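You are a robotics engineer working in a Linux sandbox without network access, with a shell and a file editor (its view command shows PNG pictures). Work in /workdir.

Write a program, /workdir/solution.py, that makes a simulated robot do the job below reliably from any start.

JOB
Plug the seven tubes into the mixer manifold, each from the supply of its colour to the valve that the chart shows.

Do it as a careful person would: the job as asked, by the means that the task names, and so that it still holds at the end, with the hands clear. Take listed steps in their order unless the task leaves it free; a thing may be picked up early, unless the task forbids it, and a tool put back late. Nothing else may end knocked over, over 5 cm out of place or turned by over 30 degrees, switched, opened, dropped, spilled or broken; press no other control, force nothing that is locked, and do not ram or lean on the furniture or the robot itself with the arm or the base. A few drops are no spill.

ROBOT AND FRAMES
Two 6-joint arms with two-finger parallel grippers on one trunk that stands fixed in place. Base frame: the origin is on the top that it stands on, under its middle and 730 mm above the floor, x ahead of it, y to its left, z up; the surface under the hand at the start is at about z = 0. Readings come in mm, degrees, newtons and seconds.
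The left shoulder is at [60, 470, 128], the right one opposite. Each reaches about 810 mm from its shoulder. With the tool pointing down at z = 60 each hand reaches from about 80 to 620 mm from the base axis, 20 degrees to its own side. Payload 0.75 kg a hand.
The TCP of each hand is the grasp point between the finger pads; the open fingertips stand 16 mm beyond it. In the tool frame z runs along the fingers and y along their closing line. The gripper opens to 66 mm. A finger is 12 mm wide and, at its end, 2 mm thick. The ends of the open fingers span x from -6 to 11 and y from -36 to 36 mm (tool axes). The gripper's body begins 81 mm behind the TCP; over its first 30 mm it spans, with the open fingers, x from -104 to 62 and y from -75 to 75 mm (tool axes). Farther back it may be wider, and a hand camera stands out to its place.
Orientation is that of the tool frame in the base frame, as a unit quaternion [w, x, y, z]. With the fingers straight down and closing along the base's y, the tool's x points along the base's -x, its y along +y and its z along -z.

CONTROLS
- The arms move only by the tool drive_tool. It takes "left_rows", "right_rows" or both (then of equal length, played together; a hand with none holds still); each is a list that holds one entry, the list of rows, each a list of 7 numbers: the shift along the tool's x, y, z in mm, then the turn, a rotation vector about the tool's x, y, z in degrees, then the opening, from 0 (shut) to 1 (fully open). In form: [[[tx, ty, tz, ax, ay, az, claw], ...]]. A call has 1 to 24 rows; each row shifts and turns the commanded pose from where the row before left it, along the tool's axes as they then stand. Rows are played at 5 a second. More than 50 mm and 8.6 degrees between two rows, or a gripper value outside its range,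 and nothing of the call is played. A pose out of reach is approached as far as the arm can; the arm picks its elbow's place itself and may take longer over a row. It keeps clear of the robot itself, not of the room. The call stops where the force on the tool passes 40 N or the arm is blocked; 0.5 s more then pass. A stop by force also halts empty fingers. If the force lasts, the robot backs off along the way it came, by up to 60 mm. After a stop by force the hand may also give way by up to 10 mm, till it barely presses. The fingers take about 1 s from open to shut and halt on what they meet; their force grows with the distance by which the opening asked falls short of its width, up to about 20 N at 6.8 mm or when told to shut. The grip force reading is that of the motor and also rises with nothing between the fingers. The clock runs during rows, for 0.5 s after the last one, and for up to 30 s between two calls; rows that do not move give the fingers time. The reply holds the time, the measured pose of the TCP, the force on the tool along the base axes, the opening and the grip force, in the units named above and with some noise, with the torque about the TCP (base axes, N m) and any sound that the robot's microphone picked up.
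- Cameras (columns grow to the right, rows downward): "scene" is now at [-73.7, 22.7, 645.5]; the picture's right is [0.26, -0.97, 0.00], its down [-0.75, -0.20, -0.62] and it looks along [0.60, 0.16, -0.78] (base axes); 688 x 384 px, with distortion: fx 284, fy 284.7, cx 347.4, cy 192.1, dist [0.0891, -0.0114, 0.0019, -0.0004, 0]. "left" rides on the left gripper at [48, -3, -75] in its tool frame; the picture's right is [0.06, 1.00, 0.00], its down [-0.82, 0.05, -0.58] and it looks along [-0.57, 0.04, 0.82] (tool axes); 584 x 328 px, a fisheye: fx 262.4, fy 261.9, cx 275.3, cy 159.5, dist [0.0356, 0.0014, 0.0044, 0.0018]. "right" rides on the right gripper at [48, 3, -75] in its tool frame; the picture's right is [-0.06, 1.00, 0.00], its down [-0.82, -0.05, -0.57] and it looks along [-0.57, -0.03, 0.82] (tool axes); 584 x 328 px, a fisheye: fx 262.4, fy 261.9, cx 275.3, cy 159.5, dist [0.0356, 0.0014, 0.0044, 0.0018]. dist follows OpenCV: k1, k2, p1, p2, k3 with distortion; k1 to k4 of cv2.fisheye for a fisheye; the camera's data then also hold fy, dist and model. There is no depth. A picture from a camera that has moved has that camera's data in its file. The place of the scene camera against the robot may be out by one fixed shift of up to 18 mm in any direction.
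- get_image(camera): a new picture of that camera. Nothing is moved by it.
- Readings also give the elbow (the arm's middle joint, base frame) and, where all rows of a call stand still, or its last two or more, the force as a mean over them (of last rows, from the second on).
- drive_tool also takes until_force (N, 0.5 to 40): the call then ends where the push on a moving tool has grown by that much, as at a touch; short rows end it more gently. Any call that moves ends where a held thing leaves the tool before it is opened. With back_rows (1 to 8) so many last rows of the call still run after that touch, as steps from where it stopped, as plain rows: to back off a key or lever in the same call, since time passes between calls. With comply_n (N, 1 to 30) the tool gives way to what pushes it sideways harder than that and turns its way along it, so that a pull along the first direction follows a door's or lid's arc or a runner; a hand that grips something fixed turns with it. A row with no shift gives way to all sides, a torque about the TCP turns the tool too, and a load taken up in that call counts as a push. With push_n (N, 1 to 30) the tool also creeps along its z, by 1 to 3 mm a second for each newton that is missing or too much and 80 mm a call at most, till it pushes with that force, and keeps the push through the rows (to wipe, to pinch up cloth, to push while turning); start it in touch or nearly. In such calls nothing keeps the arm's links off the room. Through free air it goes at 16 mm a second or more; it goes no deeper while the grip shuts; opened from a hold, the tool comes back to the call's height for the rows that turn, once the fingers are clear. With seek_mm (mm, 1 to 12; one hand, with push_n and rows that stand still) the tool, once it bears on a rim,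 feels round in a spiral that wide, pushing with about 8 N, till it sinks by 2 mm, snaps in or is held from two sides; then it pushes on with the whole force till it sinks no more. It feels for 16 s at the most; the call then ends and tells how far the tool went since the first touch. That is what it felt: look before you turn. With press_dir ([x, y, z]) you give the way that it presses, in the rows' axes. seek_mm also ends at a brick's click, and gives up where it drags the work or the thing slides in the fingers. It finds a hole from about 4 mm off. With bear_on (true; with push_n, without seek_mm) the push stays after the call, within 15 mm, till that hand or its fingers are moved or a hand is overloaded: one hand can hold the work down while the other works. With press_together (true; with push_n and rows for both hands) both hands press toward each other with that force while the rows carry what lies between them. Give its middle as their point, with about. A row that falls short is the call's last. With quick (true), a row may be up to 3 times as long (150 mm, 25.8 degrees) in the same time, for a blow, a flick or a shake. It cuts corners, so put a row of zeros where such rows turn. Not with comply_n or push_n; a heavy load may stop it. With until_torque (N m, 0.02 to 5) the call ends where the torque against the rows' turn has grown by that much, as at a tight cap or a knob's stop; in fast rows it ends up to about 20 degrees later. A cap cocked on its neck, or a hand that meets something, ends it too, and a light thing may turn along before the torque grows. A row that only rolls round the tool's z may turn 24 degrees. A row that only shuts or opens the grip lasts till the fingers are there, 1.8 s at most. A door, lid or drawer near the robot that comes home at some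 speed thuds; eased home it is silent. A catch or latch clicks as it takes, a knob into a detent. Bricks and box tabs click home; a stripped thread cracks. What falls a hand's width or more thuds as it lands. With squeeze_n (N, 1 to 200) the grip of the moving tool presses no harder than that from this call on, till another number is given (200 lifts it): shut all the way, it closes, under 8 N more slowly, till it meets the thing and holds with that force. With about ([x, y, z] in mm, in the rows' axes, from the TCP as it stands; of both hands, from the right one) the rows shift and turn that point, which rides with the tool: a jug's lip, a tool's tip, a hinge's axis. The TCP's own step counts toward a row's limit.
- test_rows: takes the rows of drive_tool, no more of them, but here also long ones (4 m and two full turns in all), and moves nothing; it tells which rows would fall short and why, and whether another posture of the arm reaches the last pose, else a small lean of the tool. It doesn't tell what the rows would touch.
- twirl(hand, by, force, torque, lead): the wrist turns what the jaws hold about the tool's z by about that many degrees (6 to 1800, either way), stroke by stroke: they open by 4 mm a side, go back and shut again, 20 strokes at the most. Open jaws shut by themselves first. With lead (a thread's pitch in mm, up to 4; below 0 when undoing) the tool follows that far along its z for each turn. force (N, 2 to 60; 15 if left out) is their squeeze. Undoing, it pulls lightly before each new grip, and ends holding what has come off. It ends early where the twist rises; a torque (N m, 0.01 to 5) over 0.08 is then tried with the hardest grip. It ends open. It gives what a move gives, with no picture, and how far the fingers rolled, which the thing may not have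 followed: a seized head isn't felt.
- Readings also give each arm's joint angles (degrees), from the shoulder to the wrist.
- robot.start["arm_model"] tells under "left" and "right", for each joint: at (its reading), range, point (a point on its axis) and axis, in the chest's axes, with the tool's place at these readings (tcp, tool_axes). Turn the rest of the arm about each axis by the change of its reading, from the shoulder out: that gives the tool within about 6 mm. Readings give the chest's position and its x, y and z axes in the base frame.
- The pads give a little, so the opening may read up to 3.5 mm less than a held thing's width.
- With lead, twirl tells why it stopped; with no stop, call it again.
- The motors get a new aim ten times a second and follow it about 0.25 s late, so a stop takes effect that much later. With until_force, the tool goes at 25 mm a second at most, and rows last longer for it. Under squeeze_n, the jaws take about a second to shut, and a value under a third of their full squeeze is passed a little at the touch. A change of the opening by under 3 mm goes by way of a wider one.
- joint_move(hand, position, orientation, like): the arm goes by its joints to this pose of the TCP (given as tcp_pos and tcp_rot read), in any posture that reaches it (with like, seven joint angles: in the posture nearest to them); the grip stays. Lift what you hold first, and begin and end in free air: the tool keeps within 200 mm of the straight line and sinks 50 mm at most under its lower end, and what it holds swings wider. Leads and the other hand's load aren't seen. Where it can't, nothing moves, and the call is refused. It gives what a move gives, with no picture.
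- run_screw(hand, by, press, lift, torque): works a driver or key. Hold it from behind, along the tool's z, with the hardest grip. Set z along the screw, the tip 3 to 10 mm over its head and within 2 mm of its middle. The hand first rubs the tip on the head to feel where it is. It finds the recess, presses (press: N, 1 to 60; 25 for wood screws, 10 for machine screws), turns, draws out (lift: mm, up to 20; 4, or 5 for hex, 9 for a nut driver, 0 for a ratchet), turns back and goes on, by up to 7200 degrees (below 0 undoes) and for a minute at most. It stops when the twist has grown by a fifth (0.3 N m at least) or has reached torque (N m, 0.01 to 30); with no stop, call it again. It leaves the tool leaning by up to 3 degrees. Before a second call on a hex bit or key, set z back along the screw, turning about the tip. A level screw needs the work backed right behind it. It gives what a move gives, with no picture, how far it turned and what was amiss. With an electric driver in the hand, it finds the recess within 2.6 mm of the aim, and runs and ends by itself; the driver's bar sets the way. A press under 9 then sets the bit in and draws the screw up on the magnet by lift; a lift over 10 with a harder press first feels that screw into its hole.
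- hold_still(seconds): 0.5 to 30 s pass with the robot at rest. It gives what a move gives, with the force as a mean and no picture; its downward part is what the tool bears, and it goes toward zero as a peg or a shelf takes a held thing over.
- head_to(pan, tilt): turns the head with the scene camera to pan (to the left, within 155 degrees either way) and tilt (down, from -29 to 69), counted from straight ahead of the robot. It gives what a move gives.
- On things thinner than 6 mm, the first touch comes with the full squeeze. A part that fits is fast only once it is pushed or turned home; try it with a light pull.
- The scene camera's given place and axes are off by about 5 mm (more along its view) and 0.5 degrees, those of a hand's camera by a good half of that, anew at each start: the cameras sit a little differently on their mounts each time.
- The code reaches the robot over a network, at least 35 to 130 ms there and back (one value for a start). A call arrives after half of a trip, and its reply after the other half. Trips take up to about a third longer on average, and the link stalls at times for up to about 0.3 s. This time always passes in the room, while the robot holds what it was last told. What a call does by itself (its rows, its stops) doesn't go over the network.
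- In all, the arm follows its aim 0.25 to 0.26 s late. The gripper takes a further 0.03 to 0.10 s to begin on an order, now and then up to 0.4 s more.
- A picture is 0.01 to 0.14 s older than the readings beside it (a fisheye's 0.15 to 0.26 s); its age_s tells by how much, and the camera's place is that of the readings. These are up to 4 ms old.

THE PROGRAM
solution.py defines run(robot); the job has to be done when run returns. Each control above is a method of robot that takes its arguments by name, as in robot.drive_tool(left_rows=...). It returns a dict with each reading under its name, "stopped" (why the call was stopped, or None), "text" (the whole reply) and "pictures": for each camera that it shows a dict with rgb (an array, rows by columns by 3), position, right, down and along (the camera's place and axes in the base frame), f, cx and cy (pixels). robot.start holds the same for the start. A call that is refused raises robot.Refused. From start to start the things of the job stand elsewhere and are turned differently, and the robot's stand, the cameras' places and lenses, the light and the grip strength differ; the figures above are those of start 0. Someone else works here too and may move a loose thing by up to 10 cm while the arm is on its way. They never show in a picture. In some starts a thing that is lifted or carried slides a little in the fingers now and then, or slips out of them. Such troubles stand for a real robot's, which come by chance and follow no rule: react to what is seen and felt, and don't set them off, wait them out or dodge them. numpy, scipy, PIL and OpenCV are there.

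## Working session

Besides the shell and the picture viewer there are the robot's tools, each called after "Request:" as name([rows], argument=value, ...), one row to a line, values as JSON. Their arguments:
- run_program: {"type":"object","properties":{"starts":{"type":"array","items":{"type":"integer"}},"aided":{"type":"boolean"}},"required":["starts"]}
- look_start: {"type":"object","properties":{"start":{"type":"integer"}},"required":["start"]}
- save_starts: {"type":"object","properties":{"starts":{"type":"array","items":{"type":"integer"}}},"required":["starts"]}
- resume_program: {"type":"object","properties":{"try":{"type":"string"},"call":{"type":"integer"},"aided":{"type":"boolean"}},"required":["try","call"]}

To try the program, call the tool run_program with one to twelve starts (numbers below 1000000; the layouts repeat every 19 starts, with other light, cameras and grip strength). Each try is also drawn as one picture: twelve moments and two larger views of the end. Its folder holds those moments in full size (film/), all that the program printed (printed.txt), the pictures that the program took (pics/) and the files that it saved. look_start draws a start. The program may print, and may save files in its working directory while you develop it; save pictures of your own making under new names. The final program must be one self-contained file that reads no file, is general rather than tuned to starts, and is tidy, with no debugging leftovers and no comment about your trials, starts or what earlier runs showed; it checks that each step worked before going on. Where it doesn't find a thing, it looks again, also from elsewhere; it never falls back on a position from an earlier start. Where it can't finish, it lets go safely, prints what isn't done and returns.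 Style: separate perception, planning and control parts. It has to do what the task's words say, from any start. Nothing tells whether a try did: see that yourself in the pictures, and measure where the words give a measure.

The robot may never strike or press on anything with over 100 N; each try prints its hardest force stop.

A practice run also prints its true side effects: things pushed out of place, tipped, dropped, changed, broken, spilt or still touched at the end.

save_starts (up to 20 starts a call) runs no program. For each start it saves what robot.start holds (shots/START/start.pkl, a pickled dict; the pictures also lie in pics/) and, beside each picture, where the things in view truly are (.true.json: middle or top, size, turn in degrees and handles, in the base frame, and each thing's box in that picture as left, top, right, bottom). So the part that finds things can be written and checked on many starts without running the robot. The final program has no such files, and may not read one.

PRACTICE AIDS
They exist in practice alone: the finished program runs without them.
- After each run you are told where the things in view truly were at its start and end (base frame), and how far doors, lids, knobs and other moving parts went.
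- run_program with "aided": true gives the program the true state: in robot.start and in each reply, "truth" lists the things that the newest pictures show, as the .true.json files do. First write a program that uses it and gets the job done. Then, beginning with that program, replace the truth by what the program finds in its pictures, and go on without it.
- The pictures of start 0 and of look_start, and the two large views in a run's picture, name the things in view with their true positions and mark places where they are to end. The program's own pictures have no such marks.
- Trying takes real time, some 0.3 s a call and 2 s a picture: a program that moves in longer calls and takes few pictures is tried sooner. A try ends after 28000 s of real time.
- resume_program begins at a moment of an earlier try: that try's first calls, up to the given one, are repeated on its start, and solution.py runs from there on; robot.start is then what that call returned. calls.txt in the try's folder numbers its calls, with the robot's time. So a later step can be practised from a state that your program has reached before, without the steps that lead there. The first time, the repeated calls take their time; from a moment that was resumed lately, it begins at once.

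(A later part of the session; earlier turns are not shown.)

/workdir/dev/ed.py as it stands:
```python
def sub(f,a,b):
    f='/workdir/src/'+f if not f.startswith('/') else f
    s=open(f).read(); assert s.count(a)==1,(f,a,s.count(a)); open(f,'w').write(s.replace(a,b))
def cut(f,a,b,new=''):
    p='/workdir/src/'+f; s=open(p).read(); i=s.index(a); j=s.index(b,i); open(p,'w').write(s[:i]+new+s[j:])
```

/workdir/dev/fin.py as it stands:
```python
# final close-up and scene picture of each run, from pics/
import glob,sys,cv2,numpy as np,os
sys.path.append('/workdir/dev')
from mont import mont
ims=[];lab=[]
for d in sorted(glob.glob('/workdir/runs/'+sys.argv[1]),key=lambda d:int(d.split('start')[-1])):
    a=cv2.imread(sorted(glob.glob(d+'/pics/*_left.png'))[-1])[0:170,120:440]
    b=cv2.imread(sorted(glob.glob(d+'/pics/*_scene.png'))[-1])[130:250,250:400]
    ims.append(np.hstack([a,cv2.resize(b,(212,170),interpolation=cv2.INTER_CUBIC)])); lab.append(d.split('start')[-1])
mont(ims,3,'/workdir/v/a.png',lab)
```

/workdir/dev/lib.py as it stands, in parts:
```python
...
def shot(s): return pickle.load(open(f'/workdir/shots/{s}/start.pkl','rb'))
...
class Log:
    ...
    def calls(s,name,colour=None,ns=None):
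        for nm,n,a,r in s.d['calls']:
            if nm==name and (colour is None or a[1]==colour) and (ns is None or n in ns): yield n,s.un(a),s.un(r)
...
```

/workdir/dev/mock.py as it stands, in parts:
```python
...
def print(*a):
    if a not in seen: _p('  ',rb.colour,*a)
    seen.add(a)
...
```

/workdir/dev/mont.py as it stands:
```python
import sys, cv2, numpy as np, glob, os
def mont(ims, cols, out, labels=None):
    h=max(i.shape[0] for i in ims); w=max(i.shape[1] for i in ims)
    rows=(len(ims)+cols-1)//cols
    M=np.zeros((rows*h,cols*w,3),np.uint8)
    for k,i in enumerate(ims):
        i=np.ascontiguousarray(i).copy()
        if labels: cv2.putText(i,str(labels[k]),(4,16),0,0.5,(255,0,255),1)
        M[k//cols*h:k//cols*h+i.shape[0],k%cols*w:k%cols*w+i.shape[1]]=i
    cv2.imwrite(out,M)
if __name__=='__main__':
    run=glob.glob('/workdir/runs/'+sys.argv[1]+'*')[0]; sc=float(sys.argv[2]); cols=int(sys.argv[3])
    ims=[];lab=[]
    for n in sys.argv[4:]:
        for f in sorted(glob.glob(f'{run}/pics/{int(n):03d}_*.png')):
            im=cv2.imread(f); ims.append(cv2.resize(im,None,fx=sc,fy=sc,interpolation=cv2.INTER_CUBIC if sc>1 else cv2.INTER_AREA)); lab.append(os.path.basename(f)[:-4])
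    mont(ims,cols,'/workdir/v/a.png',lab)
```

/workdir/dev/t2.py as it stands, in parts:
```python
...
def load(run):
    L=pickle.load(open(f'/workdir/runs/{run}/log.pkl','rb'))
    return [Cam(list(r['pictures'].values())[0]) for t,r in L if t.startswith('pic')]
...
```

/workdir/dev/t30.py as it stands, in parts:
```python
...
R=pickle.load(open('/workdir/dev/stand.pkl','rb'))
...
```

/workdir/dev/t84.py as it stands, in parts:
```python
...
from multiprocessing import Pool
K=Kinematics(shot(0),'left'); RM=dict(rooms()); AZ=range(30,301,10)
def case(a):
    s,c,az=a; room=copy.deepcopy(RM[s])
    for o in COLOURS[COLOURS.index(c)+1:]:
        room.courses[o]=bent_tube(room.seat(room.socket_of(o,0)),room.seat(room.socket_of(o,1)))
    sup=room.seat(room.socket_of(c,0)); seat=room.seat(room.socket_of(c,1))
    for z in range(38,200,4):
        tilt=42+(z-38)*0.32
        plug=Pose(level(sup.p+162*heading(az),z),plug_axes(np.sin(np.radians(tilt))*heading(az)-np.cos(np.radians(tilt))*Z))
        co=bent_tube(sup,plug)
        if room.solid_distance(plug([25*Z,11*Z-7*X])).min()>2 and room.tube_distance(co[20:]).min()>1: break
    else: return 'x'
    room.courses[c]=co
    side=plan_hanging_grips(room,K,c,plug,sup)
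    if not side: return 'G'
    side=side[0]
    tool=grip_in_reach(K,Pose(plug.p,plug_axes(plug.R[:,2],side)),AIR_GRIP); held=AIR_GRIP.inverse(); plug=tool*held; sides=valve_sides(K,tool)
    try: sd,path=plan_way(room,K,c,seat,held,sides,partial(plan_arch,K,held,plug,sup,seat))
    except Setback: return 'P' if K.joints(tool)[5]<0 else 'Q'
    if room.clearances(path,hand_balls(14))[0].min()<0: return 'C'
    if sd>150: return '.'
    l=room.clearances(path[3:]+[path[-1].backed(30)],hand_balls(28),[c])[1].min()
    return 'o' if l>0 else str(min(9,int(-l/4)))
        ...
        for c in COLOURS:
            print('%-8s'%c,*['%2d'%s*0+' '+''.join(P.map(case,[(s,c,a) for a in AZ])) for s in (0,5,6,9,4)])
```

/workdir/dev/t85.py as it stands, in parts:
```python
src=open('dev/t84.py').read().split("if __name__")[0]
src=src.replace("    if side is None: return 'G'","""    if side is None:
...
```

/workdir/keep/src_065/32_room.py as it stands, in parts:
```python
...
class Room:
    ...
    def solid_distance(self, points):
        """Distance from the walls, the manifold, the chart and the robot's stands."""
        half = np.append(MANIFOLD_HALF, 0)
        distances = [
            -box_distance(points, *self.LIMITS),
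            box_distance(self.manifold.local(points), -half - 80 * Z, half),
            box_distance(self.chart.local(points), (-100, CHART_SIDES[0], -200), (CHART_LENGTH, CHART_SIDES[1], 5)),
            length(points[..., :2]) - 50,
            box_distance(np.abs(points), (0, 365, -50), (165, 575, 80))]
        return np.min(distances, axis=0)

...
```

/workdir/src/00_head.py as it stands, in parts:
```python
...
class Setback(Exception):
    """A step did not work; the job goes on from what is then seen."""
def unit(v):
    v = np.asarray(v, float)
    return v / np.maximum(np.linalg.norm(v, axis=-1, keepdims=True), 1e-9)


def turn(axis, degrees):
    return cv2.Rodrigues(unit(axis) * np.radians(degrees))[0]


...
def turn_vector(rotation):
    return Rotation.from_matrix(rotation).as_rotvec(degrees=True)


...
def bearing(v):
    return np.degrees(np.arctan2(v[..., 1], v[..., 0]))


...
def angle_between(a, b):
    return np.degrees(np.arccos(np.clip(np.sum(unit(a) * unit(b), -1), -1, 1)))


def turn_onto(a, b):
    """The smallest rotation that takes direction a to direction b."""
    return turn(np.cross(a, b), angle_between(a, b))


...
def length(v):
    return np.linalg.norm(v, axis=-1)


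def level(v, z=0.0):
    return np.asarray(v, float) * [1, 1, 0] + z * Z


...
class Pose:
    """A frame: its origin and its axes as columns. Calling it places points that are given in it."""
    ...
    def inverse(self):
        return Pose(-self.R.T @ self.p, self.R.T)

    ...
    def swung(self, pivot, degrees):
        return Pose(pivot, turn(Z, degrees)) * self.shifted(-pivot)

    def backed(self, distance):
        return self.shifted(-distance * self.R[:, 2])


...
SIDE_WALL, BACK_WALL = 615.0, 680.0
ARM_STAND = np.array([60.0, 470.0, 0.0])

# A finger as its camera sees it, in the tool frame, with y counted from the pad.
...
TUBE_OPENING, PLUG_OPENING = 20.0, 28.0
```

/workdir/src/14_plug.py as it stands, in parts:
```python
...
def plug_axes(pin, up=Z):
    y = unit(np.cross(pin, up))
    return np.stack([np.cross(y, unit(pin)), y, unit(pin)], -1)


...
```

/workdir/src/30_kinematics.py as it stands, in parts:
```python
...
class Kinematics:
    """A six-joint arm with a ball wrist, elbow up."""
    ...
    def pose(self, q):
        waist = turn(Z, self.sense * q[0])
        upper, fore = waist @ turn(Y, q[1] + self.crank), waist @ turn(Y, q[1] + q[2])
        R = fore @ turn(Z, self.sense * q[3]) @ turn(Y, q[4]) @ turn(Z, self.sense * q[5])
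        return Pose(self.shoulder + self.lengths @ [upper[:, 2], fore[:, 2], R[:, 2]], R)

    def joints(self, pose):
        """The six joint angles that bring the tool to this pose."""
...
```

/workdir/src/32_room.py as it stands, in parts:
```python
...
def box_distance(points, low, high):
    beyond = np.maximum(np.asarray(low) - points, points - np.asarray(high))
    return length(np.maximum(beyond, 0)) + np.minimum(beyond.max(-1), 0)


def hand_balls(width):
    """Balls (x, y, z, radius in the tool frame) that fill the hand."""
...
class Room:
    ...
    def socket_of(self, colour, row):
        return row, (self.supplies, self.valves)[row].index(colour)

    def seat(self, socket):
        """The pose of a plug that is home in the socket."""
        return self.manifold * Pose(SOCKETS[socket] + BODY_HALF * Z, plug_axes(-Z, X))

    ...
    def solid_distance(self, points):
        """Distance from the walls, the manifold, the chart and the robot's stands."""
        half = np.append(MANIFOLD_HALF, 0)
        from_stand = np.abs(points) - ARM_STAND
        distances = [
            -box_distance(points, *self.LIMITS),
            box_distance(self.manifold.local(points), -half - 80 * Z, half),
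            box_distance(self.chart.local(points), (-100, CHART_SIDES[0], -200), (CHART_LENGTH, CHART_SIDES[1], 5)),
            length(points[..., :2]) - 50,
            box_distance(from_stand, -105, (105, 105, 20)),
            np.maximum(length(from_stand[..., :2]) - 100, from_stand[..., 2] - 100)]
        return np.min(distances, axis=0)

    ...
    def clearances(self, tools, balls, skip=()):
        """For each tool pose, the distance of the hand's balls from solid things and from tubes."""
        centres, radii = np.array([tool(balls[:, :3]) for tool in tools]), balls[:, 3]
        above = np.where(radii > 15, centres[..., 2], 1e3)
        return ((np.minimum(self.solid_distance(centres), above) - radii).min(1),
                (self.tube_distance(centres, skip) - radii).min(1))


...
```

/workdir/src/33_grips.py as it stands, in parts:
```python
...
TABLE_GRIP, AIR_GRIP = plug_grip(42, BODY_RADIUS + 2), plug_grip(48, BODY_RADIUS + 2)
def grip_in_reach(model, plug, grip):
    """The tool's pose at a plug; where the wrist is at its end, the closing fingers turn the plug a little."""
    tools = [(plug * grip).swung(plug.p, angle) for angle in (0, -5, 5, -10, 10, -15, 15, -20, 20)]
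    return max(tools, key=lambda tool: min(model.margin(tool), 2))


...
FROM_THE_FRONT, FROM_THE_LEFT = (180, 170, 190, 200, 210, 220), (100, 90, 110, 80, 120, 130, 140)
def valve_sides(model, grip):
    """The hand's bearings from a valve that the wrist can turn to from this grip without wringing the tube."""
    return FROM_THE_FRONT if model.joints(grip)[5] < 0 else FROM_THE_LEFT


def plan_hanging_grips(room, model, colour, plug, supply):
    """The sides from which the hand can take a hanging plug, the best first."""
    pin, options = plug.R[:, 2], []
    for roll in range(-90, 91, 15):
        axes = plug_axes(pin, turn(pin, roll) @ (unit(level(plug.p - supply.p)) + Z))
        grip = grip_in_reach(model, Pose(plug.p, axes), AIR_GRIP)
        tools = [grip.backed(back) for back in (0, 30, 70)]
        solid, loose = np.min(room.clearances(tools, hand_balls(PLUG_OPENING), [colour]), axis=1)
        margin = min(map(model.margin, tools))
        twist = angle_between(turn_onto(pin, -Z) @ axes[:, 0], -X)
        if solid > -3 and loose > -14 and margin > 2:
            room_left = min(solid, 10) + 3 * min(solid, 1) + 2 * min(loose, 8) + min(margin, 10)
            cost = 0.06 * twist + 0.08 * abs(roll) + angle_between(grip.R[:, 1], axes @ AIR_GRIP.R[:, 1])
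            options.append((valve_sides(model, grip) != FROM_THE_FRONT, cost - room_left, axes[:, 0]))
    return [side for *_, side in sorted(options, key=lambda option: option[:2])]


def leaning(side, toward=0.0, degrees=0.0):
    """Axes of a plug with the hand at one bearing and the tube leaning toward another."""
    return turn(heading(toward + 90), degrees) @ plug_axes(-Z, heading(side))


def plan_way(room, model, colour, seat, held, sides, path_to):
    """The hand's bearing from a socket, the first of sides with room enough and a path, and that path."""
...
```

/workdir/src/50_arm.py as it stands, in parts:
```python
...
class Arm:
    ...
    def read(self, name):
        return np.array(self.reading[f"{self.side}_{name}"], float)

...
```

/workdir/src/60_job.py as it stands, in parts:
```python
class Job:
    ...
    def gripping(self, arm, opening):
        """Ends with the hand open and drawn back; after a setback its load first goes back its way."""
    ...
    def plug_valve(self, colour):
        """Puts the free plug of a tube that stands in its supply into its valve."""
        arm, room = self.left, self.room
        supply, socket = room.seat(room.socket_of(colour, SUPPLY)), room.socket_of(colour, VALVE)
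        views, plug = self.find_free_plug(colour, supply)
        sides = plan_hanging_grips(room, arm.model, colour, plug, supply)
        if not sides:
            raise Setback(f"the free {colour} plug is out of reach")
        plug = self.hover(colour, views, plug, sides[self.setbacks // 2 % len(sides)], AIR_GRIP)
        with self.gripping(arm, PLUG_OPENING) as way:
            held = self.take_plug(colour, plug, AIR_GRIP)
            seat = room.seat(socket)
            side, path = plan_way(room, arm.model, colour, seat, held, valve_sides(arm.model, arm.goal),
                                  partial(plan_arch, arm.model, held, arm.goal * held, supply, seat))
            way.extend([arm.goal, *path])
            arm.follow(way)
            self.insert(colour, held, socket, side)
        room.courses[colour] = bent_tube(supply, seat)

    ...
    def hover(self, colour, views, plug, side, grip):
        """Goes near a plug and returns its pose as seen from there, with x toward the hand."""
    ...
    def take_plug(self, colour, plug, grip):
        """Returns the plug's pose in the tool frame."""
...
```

```bash
cd /workdir && sed -i "s#sorted(glob.glob(d+'/pics/\*_left.png'))#sorted(glob.glob(d+'/pics/*_left.png'),key=NUM)#; s#sorted(glob.glob(d+'/pics/\*_scene.png'))#sorted(glob.glob(d+'/pics/*_scene.png'),key=NUM)#; s#^ims=#NUM=lambda f:int(os.path.basename(f).split('_')[0]); ims=#" dev/fin.py && python3 dev/fin.py '067*'; ls runs/067_start476002/pics | grep scene.png | sort -n | tr '\n' ' '
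```

```text
000_scene.png 008_scene.png 048_scene.png 081_scene.png 111_scene.png 158_scene.png 167_scene.png 168_scene.png 196_scene.png 226_scene.png 286_scene.png 324_scene.png 375_scene.png 413_scene.png 467_scene.png 505_scene.png 535_scene.png 587_scene.png 626_scene.png 676_scene.png 717_scene.png 769_scene.png 804_scene.png 822_scene.png 830_scene.png 889_scene.png 905_scene.png 911_scene.png 926_scene.png 932_scene.png 1005_scene.png 1011_scene.png 1081_scene.png 1087_scene.png 1160_scene.png 1166_scene.png 1239_scene.png 1245_scene.png 1319_scene.png 1327_scene.png 1328_scene.png 1362_scene.png 
```

View /workdir/v/a.png

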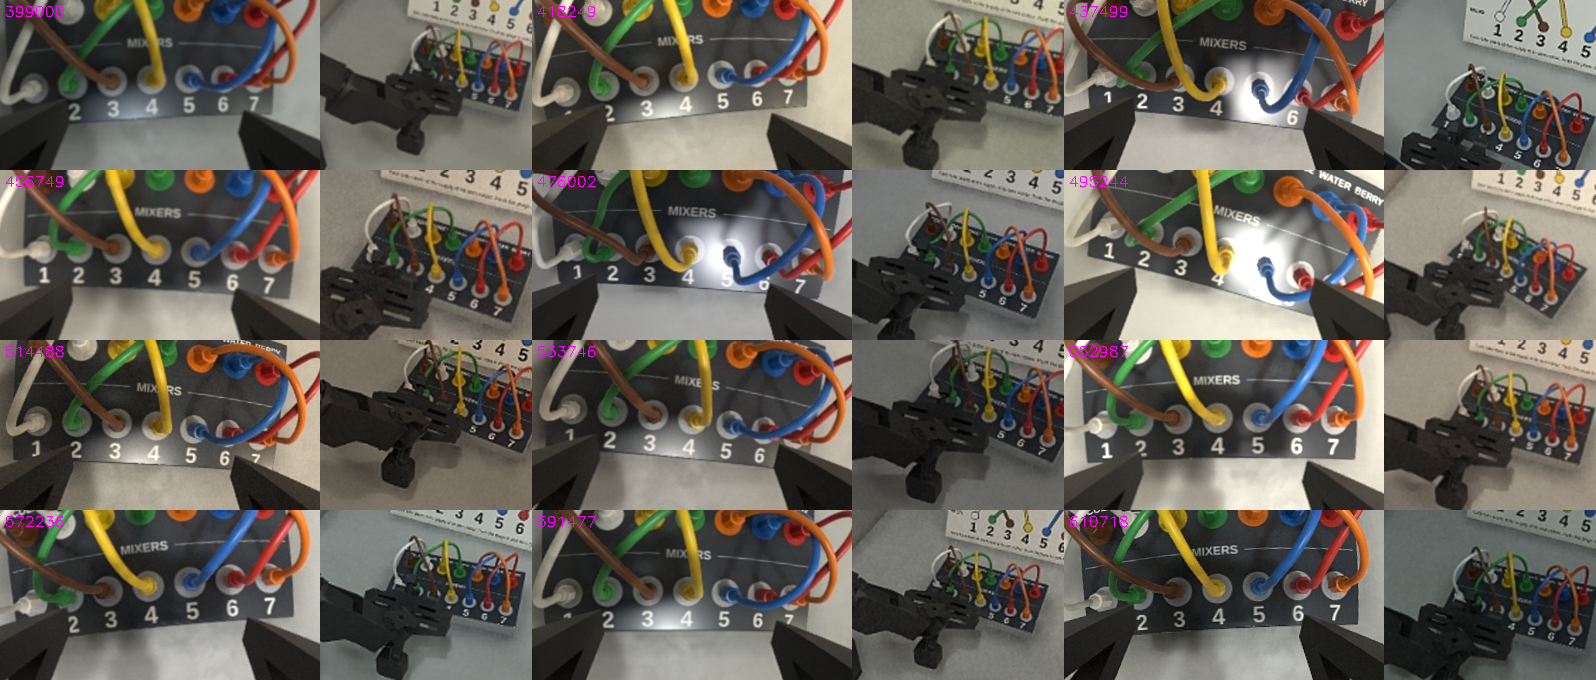

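View /workdir/runs/067_start476002/film.png

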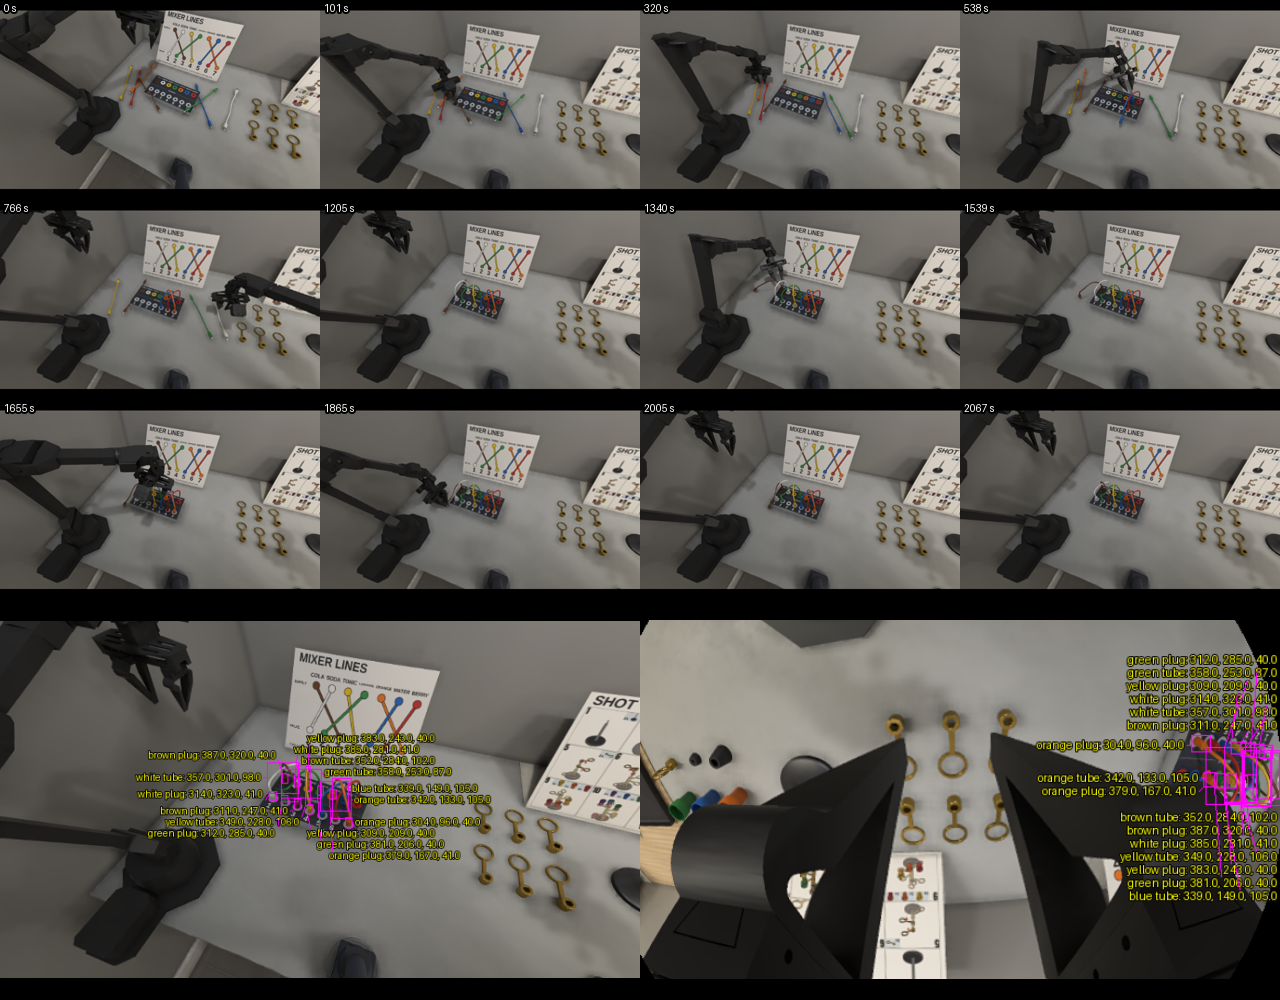

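```bash
cd /workdir && cat > dev/t111.py <<'E'
exec(open('dev/lib.py').read())
np.set_printoptions(precision=0,suppress=True)
K=Kinematics(shot(0),'left'); B=hand_balls(28)
for name,fn,ns in (('066_start7608','plan_hanging_grips',(788,944)),('064_start4','plan_hanging_grip',(701,780)),('065_start28','plan_hanging_grip',(744,))):
  L=Log(name)
  for n,a,r in L.calls(fn,ns=ns):
    room,_,colour,plug,supply=a; pin=plug.R[:,2]; print(name,n,colour,plug.p,pin*10,'az %.0f'%bearing(plug.p-supply.p),' cells: solid/stand/margin/q6; columns: swing -20..20')
    for roll in range(-120,-44,15):
        axes=plug_axes(pin,turn(pin,roll)@(unit(level(plug.p-supply.p))+Z)); row=[]
        for sw in (-20,-10,0,10,20):
            g=(Pose(plug.p,axes)*AIR_GRIP).swung(plug.p,sw); tools=[g.backed(b) for b in (0,30,70)]
            so,lo=np.min(room.clearances(tools,B,[colour]),axis=1); c=np.array([t(B[:,:3]) for t in tools]); rad=(length(c[...,:2]-ARM_STAND[:2])-B[:,3]).min()
            m=min(map(K.margin,tools)); q6=K.joints(g)[5]; ok=so>-3 and lo>-14 and rad>116 and m>2 and q6<0
            row.append('%s%4d/%3d/%3d/%4d'%('*' if ok else ' ',so,rad,m,q6))
        print('  %4d'%roll,' | '.join(row))
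E
python3 dev/t111.py; python3 - <<'E'
import glob,pickle,os
exec(open('/workdir/dev/lib.py').read())
np.set_printoptions(precision=0,suppress=True)
K=Kinematics(shot(0),'left'); B=hand_balls(28); rows=[]
for d in sorted(glob.glob('runs/06[3-6]*')+glob.glob('runs/05[46]*')):
    if not os.path.exists(d+'/log.pkl'): continue
    D=pickle.load(open(d+'/log.pkl','rb')); bad=[int(l[1:].split()[0]) for l in open(d+'/printed.txt') if 'SETBACK' in l and 'short: out of reach' in l]
    for m in D['moves']:
        if m[0]!='left': continue
        c=K.pose(m[3])(B[:,:3]); r=length(c[:,:2]-ARM_STAND[:2])-B[:,3]+1e3*(c[:,2]>170); i=r.argmin()
        if r[i]<128 or m[1]-1 in bad: rows.append((round(r[i]),d[5:],m[1],B[i].tolist(),c[i].round().tolist(),'STOP' if m[1]-1 in bad else ''))
for r in sorted(rows)[:26]: print(*r)
E
```

```text
066_start7608 788 brown [293. 444.  43.] [-3.  6. -7.] az 123  cells: solid/stand/margin/q6; columns: swing -20..20
  -120   -23/135/ 18/ -48 |   -30/152/ 24/ -51 |   -29/171/ 26/ -53 |   -23/190/ 22/ -54 |   -35/209/ 17/ -54
  -105   -19/112/ 11/ -58 |   -17/136/ 17/ -61 |   -20/156/ 23/ -62 |   -21/172/ 29/ -63 |   -21/190/ 25/ -63
   -90   -14/ 85/  5/ -72 |     4/109/ 11/ -73 |    -5/133/ 17/ -74 |    -7/158/ 23/ -74 |    -7/174/ 28/ -74
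   -75   -31/ 56/ -3/ -91 |   -15/ 84/  3/ -90 |     8/108/ 10/ -88 | *   9/131/ 15/ -87 | *   8/155/ 20/ -86
   -60   -25/ 39/-14/-119 |   -21/ 59/ -7/-113 |    -9/ 86/  0/-108 |     7/107/  4/-104 | *  26/128/ 10/-101
   -45    -7/ 55/-11/-163 |    -7/ 54/ -9/-148 |    -7/ 66/ -6/-137 |    -5/ 86/ -1/-128 |     8/108/  2/-121
066_start7608 944 brown [285. 404.  35.] [-1.  3. -9.] az 134  cells: solid/stand/margin/q6; columns: swing -20..20
  -120   -14/137/ 18/ -32 |   -14/155/ 24/ -33 |   -14/173/ 30/ -33 |   -14/191/ 27/ -33 |   -38/208/ 23/ -32
  -105    -6/115/ 10/ -36 |    -6/133/ 17/ -38 |    -6/150/ 23/ -39 |    -6/168/ 28/ -39 |    -6/186/ 30/ -38
   -90   -15/ 86/  3/ -42 |     2/110/  9/ -44 | *   2/130/ 15/ -44 | *   2/145/ 21/ -45 |     2/162/ 26/ -44
   -75   -32/ 67/ -7/ -51 |    -5/ 83/  1/ -51 |     1/104/  7/ -51 | *  14/125/ 13/ -51 | *  12/141/ 19/ -51
   -60   -53/ 25/-25/ -66 |   -35/ 55/-14/ -64 |   -11/ 83/ -5/ -62 |     7/100/  2/ -60 | *  18/120/  8/ -59
   -45   -41/  2/-22/ -81 |   -41/ 21/-27/ -83 |   -41/ 44/-20/ -78 |   -20/ 75/-12/ -73 |     5/ 97/ -4/ -69
064_start4 701 brown [322. 467.  40.] [-3.  6. -8.] az 113  cells: solid/stand/margin/q6; columns: swing -20..20
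  -120   -19/129/ 12/ -47 |   -20/153/ 19/ -51 |   -20/171/ 25/ -54 |   -20/188/ 29/ -56 |   -32/207/ 24/ -57
  -105    -5/ 95/  5/ -58 | *   0/125/ 12/ -61 |    -7/149/ 18/ -64 |    -7/174/ 25/ -66 |    -7/190/ 29/ -67
   -90   -36/ 62/  0/ -73 |    -6/ 93/  6/ -75 | *  14/122/ 12/ -76 | *   8/146/ 18/ -77 |     2/170/ 23/ -78
   -75   -25/ 48/ -9/ -96 |   -18/ 66/ -2/ -95 |    -4/ 93/  4/ -94 | *  22/122/ 10/ -92 | *  20/144/ 15/ -91
   -60    -4/ 61/ -8/-133 |    -4/ 63/ -7/-125 |    -4/ 74/ -3/-119 |     3/ 96/  1/-114 | *  22/122/  6/-109
   -45    23/ 79/  4/ 152 |    16/ 89/ -2/-177 |    15/ 83/ -2/-158 |    13/ 87/ -1/-145 |    16/100/  0/-136
064_start4 780 brown [298. 419.  39.] [  1.   2. -10.] az 130  cells: solid/stand/margin/q6; columns: swing -20..20
  -120   -10/109/  8/ -22 |   -10/132/ 14/ -24 |   -10/150/ 21/ -25 |   -10/166/ 27/ -26 |   -19/184/ 31/ -26
  -105   -23/ 76/  0/ -24 |    -7/101/  6/ -26 |    -7/126/ 13/ -28 |    -7/144/ 19/ -30 |    -7/162/ 25/ -30
   -90   -31/ 58/ -7/ -27 |   -22/ 72/  0/ -30 |   -10/ 95/  5/ -32 | *  -2/121/ 11/ -34 | *  -2/140/ 17/ -35
   -75   -58/ 18/-24/ -32 |   -45/ 54/-10/ -35 |   -15/ 70/ -2/ -37 |   -14/ 89/  3/ -38 |     4/113/  9/ -40
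   -60   -50/-26/-20/ -21 |   -52/  7/-31/ -41 |   -47/ 42/-18/ -45 |   -24/ 71/ -7/ -45 |    -7/ 86/  1/ -46
   -45   -34/ 10/-11/  15 |   -43/-17/-13/ -11 |   -52/  0/-31/ -48 |   -45/ 32/-24/ -56 |   -34/ 61/-13/ -55
065_start28 744 white [328. 404.  33.] [-2.  6. -8.] az 111  cells: solid/stand/margin/q6; columns: swing -20..20
  -120   -28/163/ 20/ -49 |   -34/181/ 27/ -52 |   -34/199/ 30/ -54 |   -34/217/ 25/ -55 |   -38/236/ 20/ -56
  -105    -7/136/ 13/ -58 |   -18/162/ 20/ -61 |   -25/185/ 26/ -63 |   -25/200/ 33/ -64 |   -25/217/ 29/ -65
   -90     1/101/  7/ -70 | *   1/132/ 13/ -72 |   -10/157/ 20/ -74 |   -13/181/ 26/ -75 |   -13/203/ 31/ -75
   -75   -16/ 74/ -2/ -87 |     0/100/  4/ -88 | *   7/131/ 11/ -88 | *   3/155/ 17/ -87 |     1/178/ 21/ -86
   -60    -2/ 73/ -8/-115 |     0/ 82/ -4/-111 |    12/103/  1/-108 | *  14/129/  6/-104 | *  14/153/ 11/-101
   -45    20/ 93/ -4/-170 |    11/ 91/ -4/-151 |    11/ 95/ -2/-139 |    18/108/  0/-130 | *  22/128/  4/-123
39 064_start24 708 [-82.0, 0.0, -108.0, 29.0] [127.0, 460.0, 151.0] 
39 064_start24 709 [-82.0, 0.0, -108.0, 29.0] [127.0, 461.0, 151.0] 
42 064_start24 652 [-82.0, 0.0, -108.0, 29.0] [130.0, 457.0, 142.0] 
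42 064_start24 653 [-82.0, 0.0, -108.0, 29.0] [130.0, 457.0, 142.0] 
45 064_start24 651 [-82.0, 0.0, -108.0, 29.0] [133.0, 460.0, 151.0] 
47 065_start24 784 [-82.0, 0.0, -108.0, 29.0] [136.0, 465.0, 142.0] 
47 065_start24 785 [-82.0, 0.0, -108.0, 29.0] [136.0, 465.0, 142.0] 
50 065_start24 783 [-82.0, 0.0, -108.0, 29.0] [139.0, 469.0, 152.0] 
97 065_start24 798 [3.0, 23.0, -18.0, 11.0] [163.0, 440.0, 150.0] 
100 065_start28 916 [-82.0, 0.0, -108.0, 29.0] [147.0, 375.0, 136.0] 
100 065_start28 1409 [-13.0, -60.0, -93.0, 23.0] [163.0, 402.0, 116.0] 
100 066_start7608 1003 [-13.0, 60.0, -93.0, 23.0] [182.0, 459.0, 166.0] 
103 064_start4 858 [-13.0, 60.0, -93.0, 23.0] [184.0, 490.0, 162.0] 
103 066_start7608 795 [-82.0, 0.0, -108.0, 29.0] [148.0, 371.0, 102.0] STOP
103 066_start7608 821 [-82.0, 0.0, -108.0, 29.0] [147.0, 371.0, 101.0] STOP
104 066_start7608 791 [-82.0, 0.0, -108.0, 29.0] [143.0, 366.0, 108.0] 
104 066_start7608 817 [-82.0, 0.0, -108.0, 29.0] [143.0, 366.0, 106.0] 
105 065_start28 910 [-82.0, 0.0, -108.0, 29.0] [150.0, 371.0, 142.0] 
105 066_start7608 946 [-13.0, 60.0, -93.0, 23.0] [187.0, 454.0, 148.0] 
106 064_start4 919 [-13.0, 60.0, -93.0, 23.0] [189.0, 478.0, 150.0] 
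107 065_start24 807 [-13.0, -60.0, -93.0, 23.0] [151.0, 377.0, 129.0] 
107 065_start24 808 [-13.0, -60.0, -93.0, 23.0] [151.0, 377.0, 128.0] 
107 065_start28 911 [-82.0, 0.0, -108.0, 29.0] [164.0, 382.0, 119.0] 
108 065_start24 672 [-13.0, 60.0, -93.0, 23.0] [168.0, 395.0, 153.0] 
108 065_start24 673 [-13.0, 60.0, -93.0, 23.0] [167.0, 395.0, 153.0] 
109 065_start24 558 [-82.0, 0.0, -108.0, 29.0] [188.0, 420.0, 139.0] 
```

```bash
cd /workdir && python3 - <<'E'
exec(open('dev/ed.py').read())
sub('32_room.py','''        from_stand = np.abs(points) - ARM_STAND
''','')
sub('32_room.py','''            box_distance(from_stand, -105, (105, 105, 20)),
            np.maximum(length(from_stand[..., :2]) - 100, from_stand[..., 2] - 100)]''','''            box_distance(np.abs(points), (0, 365, -50), (165, 575, 80))]''')
sub('00_head.py','ARM_STAND = np.array([60.0, 470.0, 0.0])\n','')
cut('33_grips.py','def plan_hanging_grips','def leaning','''def plan_hanging_grips(room, model, colour, plug, supply):
    """The ways to take a hanging plug, the best first: the hand's side, and the tool in the plug's frame.

    Where room is short the hand comes askew; the closing fingers then turn the plug a little.
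    """
    pin, options = plug.R[:, 2], []
    for roll, skew in product(range(-90, 91, 15), range(-20, 21, 5)):
        frame = Pose(plug.p, plug_axes(pin, turn(pin, roll) @ (unit(level(plug.p - supply.p)) + Z)))
        side, grip = frame.R[:, 0], (frame * AIR_GRIP).swung(plug.p, skew)
        tools = [grip.backed(back) for back in (0, 30, 70)]
        solid, loose = np.min(room.clearances(tools, hand_balls(PLUG_OPENING), [colour]), axis=1)
        margin = min(map(model.margin, tools))
        if solid > -3 and loose > -14 and margin > 2:
            room_left = min(solid, 10) + 3 * min(solid, 1) + 2 * min(loose, 8) + min(margin, 10)
            cost = 0.06 * angle_between(turn_onto(pin, -Z) @ side, -X) + 0.08 * abs(roll) + 1.5 * abs(skew)
            options.append((valve_sides(model, grip) != FROM_THE_FRONT, cost - room_left, side, frame.inverse() * grip))
    return [option[2:] for option in sorted(options, key=lambda option: option[:2])]


''')
sub('60_job.py','''        sides = plan_hanging_grips(room, arm.model, colour, plug, supply)
        if not sides:
            raise Setback(f"the free {colour} plug is out of reach")
        plug = self.hover(colour, views, plug, sides[self.setbacks // 2 % len(sides)], AIR_GRIP)
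        with self.gripping(arm, PLUG_OPENING) as way:
            held = self.take_plug(colour, plug, AIR_GRIP)
''','''        grips = plan_hanging_grips(room, arm.model, colour, plug, supply)
        if not grips:
            raise Setback(f"the free {colour} plug is out of reach")
        side, grip = grips[self.setbacks ** 2 // 2 % len(grips)]
        plug = self.hover(colour, views, plug, side, grip)
        with self.gripping(arm, PLUG_OPENING) as way:
            held = self.take_plug(colour, plug, grip)
''')
s=open('dev/t84.py').read()
s=s.replace("    side=side[0]","    side,G=side[0]").replace("plug_axes(plug.R[:,2],side)),AIR_GRIP)","plug_axes(plug.R[:,2],side)),G)").replace("AZ=range(30,301,10)","AZ=range(60,251,10)").replace("(0,5,6,9,4)","(0,5,9,4)")
open('dev/t84.py','w').write(s)
E
cat > dev/t112.py <<'E'
exec(open('dev/lib.py').read())
from multiprocessing import Pool
np.set_printoptions(precision=0,suppress=True)
OLD={}
for f in sorted(glob.glob('/workdir/keep/src_066/*.py')): exec(compile(open(f).read(),f,'exec'),OLD)
K=Kinematics(shot(0),'left'); B=hand_balls(28)
def one(d):
    L=Log(d[5:]); out=[]; n=0
    for n_,a,r in [*L.calls('plan_hanging_grip'),*L.calls('plan_hanging_grips')]:
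        room,_,c,plug,sup=a
        if plug.p[2]>152 or (d.endswith('065_start28') and 790<n_<1400): continue
        n+=1; ro=OLD['Room'](); vars(ro).update(vars(room))
        o=OLD['plan_hanging_grips'](ro,K,c,plug,sup); p=plan_hanging_grips(room,K,c,plug,sup)
        if not(o and p): out.append((n_,c,len(o),len(p))); continue
        F=lambda s: Pose(plug.p,plug_axes(plug.R[:,2],s))
        go,gn=grip_in_reach(K,F(o[0]),AIR_GRIP),F(p[0][0])*p[0][1]
        if not np.allclose(go.R,gn.R,atol=1e-3):
            sk=turn_vector(gn.R@(F(p[0][0])*AIR_GRIP).R.T)[2]
            f=lambda g:'%s %s m%.0f'%(K.joints(g),np.min(room.clearances([g.backed(b) for b in(0,30,70)],B,[c]),axis=1),min(K.margin(g.backed(b)) for b in(0,30,70)))
            held=AIR_GRIP.inverse(); seat=room.seat(room.socket_of(c,1))
            try: sd=plan_way(room,K,c,seat,held,valve_sides(K,gn),partial(plan_arch,K,held,gn*held,sup,seat))[0]
            except Setback: sd='NOWAY'
            out.append((n_,c,'az %.0f'%(bearing(plug.p-sup.p)%360),f(go),'->',f(gn),'skew %.0f'%sk,sd))
    return d,n,out
with Pool(2) as P:
    N=0
    for d,n,out in P.imap(one,[d for d in sorted(glob.glob('runs/06[3456]*')) if os.path.exists(d+'/log.pkl')]):
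        N+=n
        for o in out: print(d[5:8],d[14:],*o)
    print(N)
E
time python3 dev/t112.py
```

```text
064 24 645 brown az 156 [ 72.  -5. 142. -21.  73. -90.] [-5. 41.] m9 -> [ 72.   4. 136. -20.  80. -79.] [-1. 32.] m20 skew 0 180
064 28 658 brown az 132 [  50.   -3.  143.  -46.   64. -105.] [-2. 36.] m10 -> [ 53.   7. 139. -46.  74. -89.] [ 8. 17.] m21 skew -0 180
064 4 608 white az 134 [  53.    0.  142.  -43.   66. -101.] [ 3. 43.] m12 -> [ 56.   9. 137. -43.  75. -87.] [12. 24.] m24 skew 0 190
064 4 701 brown az 113 [ 43.   6. 149. -69.  65. -77.] [-13.  18.] m13 -> [  32.   -7.  149.  -57.   50. -112.] [11. 36.] m4 skew 15 180
064 4 780 brown az 130 [ -9.   6. 128.  25.  72.  38.] [21. 96.] m11 -> [ 60.   5. 154. -70.  66. -33.] [-3. 24.] m8 skew 5 180
064 4 857 brown az 135 [ 61.   5. 151. -65.  65. -34.] [-3. 23.] m11 -> [ 60.   2. 153. -66.  63. -39.] [ 2. 29.] m9 skew 10 180
065 24 777 brown az 153 [ 72.   3. 138. -22.  79. -81.] [-5. 32.] m19 -> [ 73.  18. 130. -22.  91. -63.] [-2. 14.] m23 skew -10 180
065 24 801 brown az 128 [ 67.  -6. 153. -42.  68. -75.] [-11.  19.] m6 -> [ 68.   2. 149. -41.  74. -64.] [6. 7.] m13 skew -5 180
065 28 497 green az 102 [ 17.  -3. 131.  16.  48. 112.] [ 3. 46.] m9 -> [  37.   -8.  139.  -27.   38. -156.] [-1. 42.] m3 skew 20 180
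065 28 722 white az 122 [  52.   -2.  146.  -53.   57. -104.] [-15.  11.] m8 -> [ 56.   7. 141. -53.  67. -88.] [ 2. 11.] m19 skew 0 190
065 28 744 white az 111 [ 50.   3. 147. -67.  57. -88.] [-15.  15.] m11 -> [  44.   -4.  148.  -62.   48. -107.] [ 3. 15.] m4 skew 5 190
065 28 1451 white az 113 [-12.  -7. 156.  83.  41.  44.] [21. 91.] m6 -> [ 50.  -2. 150. -73.  50. -43.] [19. 16.] m5 skew 5 190
065 28 1479 white az 113 [-14.  -5. 157.  88.  45.  41.] [10. 90.] m5 -> [ 49.  -3. 150. -71.  48. -42.] [21. 17.] m3 skew 5 190
066 24 659 brown az 148 [ 70.  -1. 142. -24.  75. -83.] [-3. 32.] m14 -> [ 67. -10. 146. -23.  69. -94.] [ 1. 43.] m3 skew 5 180
066 28 658 brown az 128 [ 52.   5. 141. -50.  71. -90.] [-4. 20.] m18 -> [ 51.   7. 138. -47.  73. -89.] [ 8. 11.] m20 skew 5 180
066 7608 695 white az 129 [  54.   -3.  145.  -45.   64. -102.] [-4. 31.] m9 -> [ 58.   7. 140. -45.  73. -87.] [11. 20.] m21 skew 0 200
066 7608 788 brown az 123 [ 49.  -1. 150. -58.  64. -89.] [-27.  23.] m10 -> [  35.  -11.  147.  -42.   54. -122.] [15. 28.] m2 skew 20 180
066 7608 814 brown az 123 [ 50.  -0. 149. -57.  65. -90.] [-27.  23.] m11 -> [  35.  -10.  146.  -41.   55. -123.] [16. 26.] m3 skew 20 180
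066 7608 853 brown az 123 [ 49.  -0. 149. -56.  65. -91.] [-25.  21.] m11 -> [  35.  -11.  146.  -40.   55. -124.] [19. 25.] m3 skew 20 180
066 7608 1033 brown az 139 [ 68.   2. 157. -71.  64. -37.] [-6. 43.] m5 -> [ 66.   2. 152. -64.  65. -44.] [ 2. 36.] m10 skew 20 180
066 7627 703 white az 129 [  55.   -2.  145.  -46.   62. -101.] [-9. 31.] m9 -> [ 58.   7. 141. -46.  72. -85.] [ 3. 21.] m21 skew -0 200
198
real	0m34.419s
user	1m5.126s
sys	0m0.980s
```

```bash
cd /workdir && cmp solution.py keep/solution_067.py && echo same && diff -r src keep/src_066; awk 'length>120' src/*.py; wc -l solution.py; cat dev/build.sh
```

```text
same
diff -r src/00_head.py keep/src_066/00_head.py
125a126
> ARM_STAND = np.array([60.0, 470.0, 0.0])
diff -r src/32_room.py keep/src_066/32_room.py
86a87
>         from_stand = np.abs(points) - ARM_STAND
92c93,94
<             box_distance(np.abs(points), (0, 365, -50), (165, 575, 80))]
---
>             box_distance(from_stand, -105, (105, 105, 20)),
>             np.maximum(length(from_stand[..., :2]) - 100, from_stand[..., 2] - 100)]
diff -r src/33_grips.py keep/src_066/33_grips.py
192,195c192
<     """The ways to take a hanging plug, the best first: the hand's side, and the tool in the plug's frame.
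< 
<     Where room is short the hand comes askew; the closing fingers then turn the plug a little.
<     """
---
>     """The sides from which the hand can take a hanging plug, the best first."""
197,199c194,196
<     for roll, skew in product(range(-90, 91, 15), range(-20, 21, 5)):
<         frame = Pose(plug.p, plug_axes(pin, turn(pin, roll) @ (unit(level(plug.p - supply.p)) + Z)))
<         side, grip = frame.R[:, 0], (frame * AIR_GRIP).swung(plug.p, skew)
---
>     for roll in range(-90, 91, 15):
>         axes = plug_axes(pin, turn(pin, roll) @ (unit(level(plug.p - supply.p)) + Z))
>         grip = grip_in_reach(model, Pose(plug.p, axes), AIR_GRIP)
202a200
>         twist = angle_between(turn_onto(pin, -Z) @ axes[:, 0], -X)
205,207c203,205
<             cost = 0.06 * angle_between(turn_onto(pin, -Z) @ side, -X) + 0.08 * abs(roll) + 1.5 * abs(skew)
<             options.append((valve_sides(model, grip) != FROM_THE_FRONT, cost - room_left, side, frame.inverse() * grip))
<     return [option[2:] for option in sorted(options, key=lambda option: option[:2])]
---
>             cost = 0.06 * twist + 0.08 * abs(roll) + angle_between(grip.R[:, 1], axes @ AIR_GRIP.R[:, 1])
>             options.append((valve_sides(model, grip) != FROM_THE_FRONT, cost - room_left, axes[:, 0]))
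>     return [side for *_, side in sorted(options, key=lambda option: option[:2])]
diff -r src/60_job.py keep/src_066/60_job.py
347,348c347,348
<         grips = plan_hanging_grips(room, arm.model, colour, plug, supply)
<         if not grips:
---
>         sides = plan_hanging_grips(room, arm.model, colour, plug, supply)
>         if not sides:
350,351c350
<         side, grip = grips[self.setbacks ** 2 // 2 % len(grips)]
<         plug = self.hover(colour, views, plug, side, grip)
---
>         plug = self.hover(colour, views, plug, sides[self.setbacks // 2 % len(sides)], AIR_GRIP)
353c352
<             held = self.take_plug(colour, plug, grip)
---
>             held = self.take_plug(colour, plug, AIR_GRIP)
1961 solution.py
#!/bin/bash
# build.sh [extra files...] : src + extras -> solution.py
cd /workdir; cat src/*.py "$@" > solution.py; python3 -m py_compile solution.py && wc -l solution.py
```

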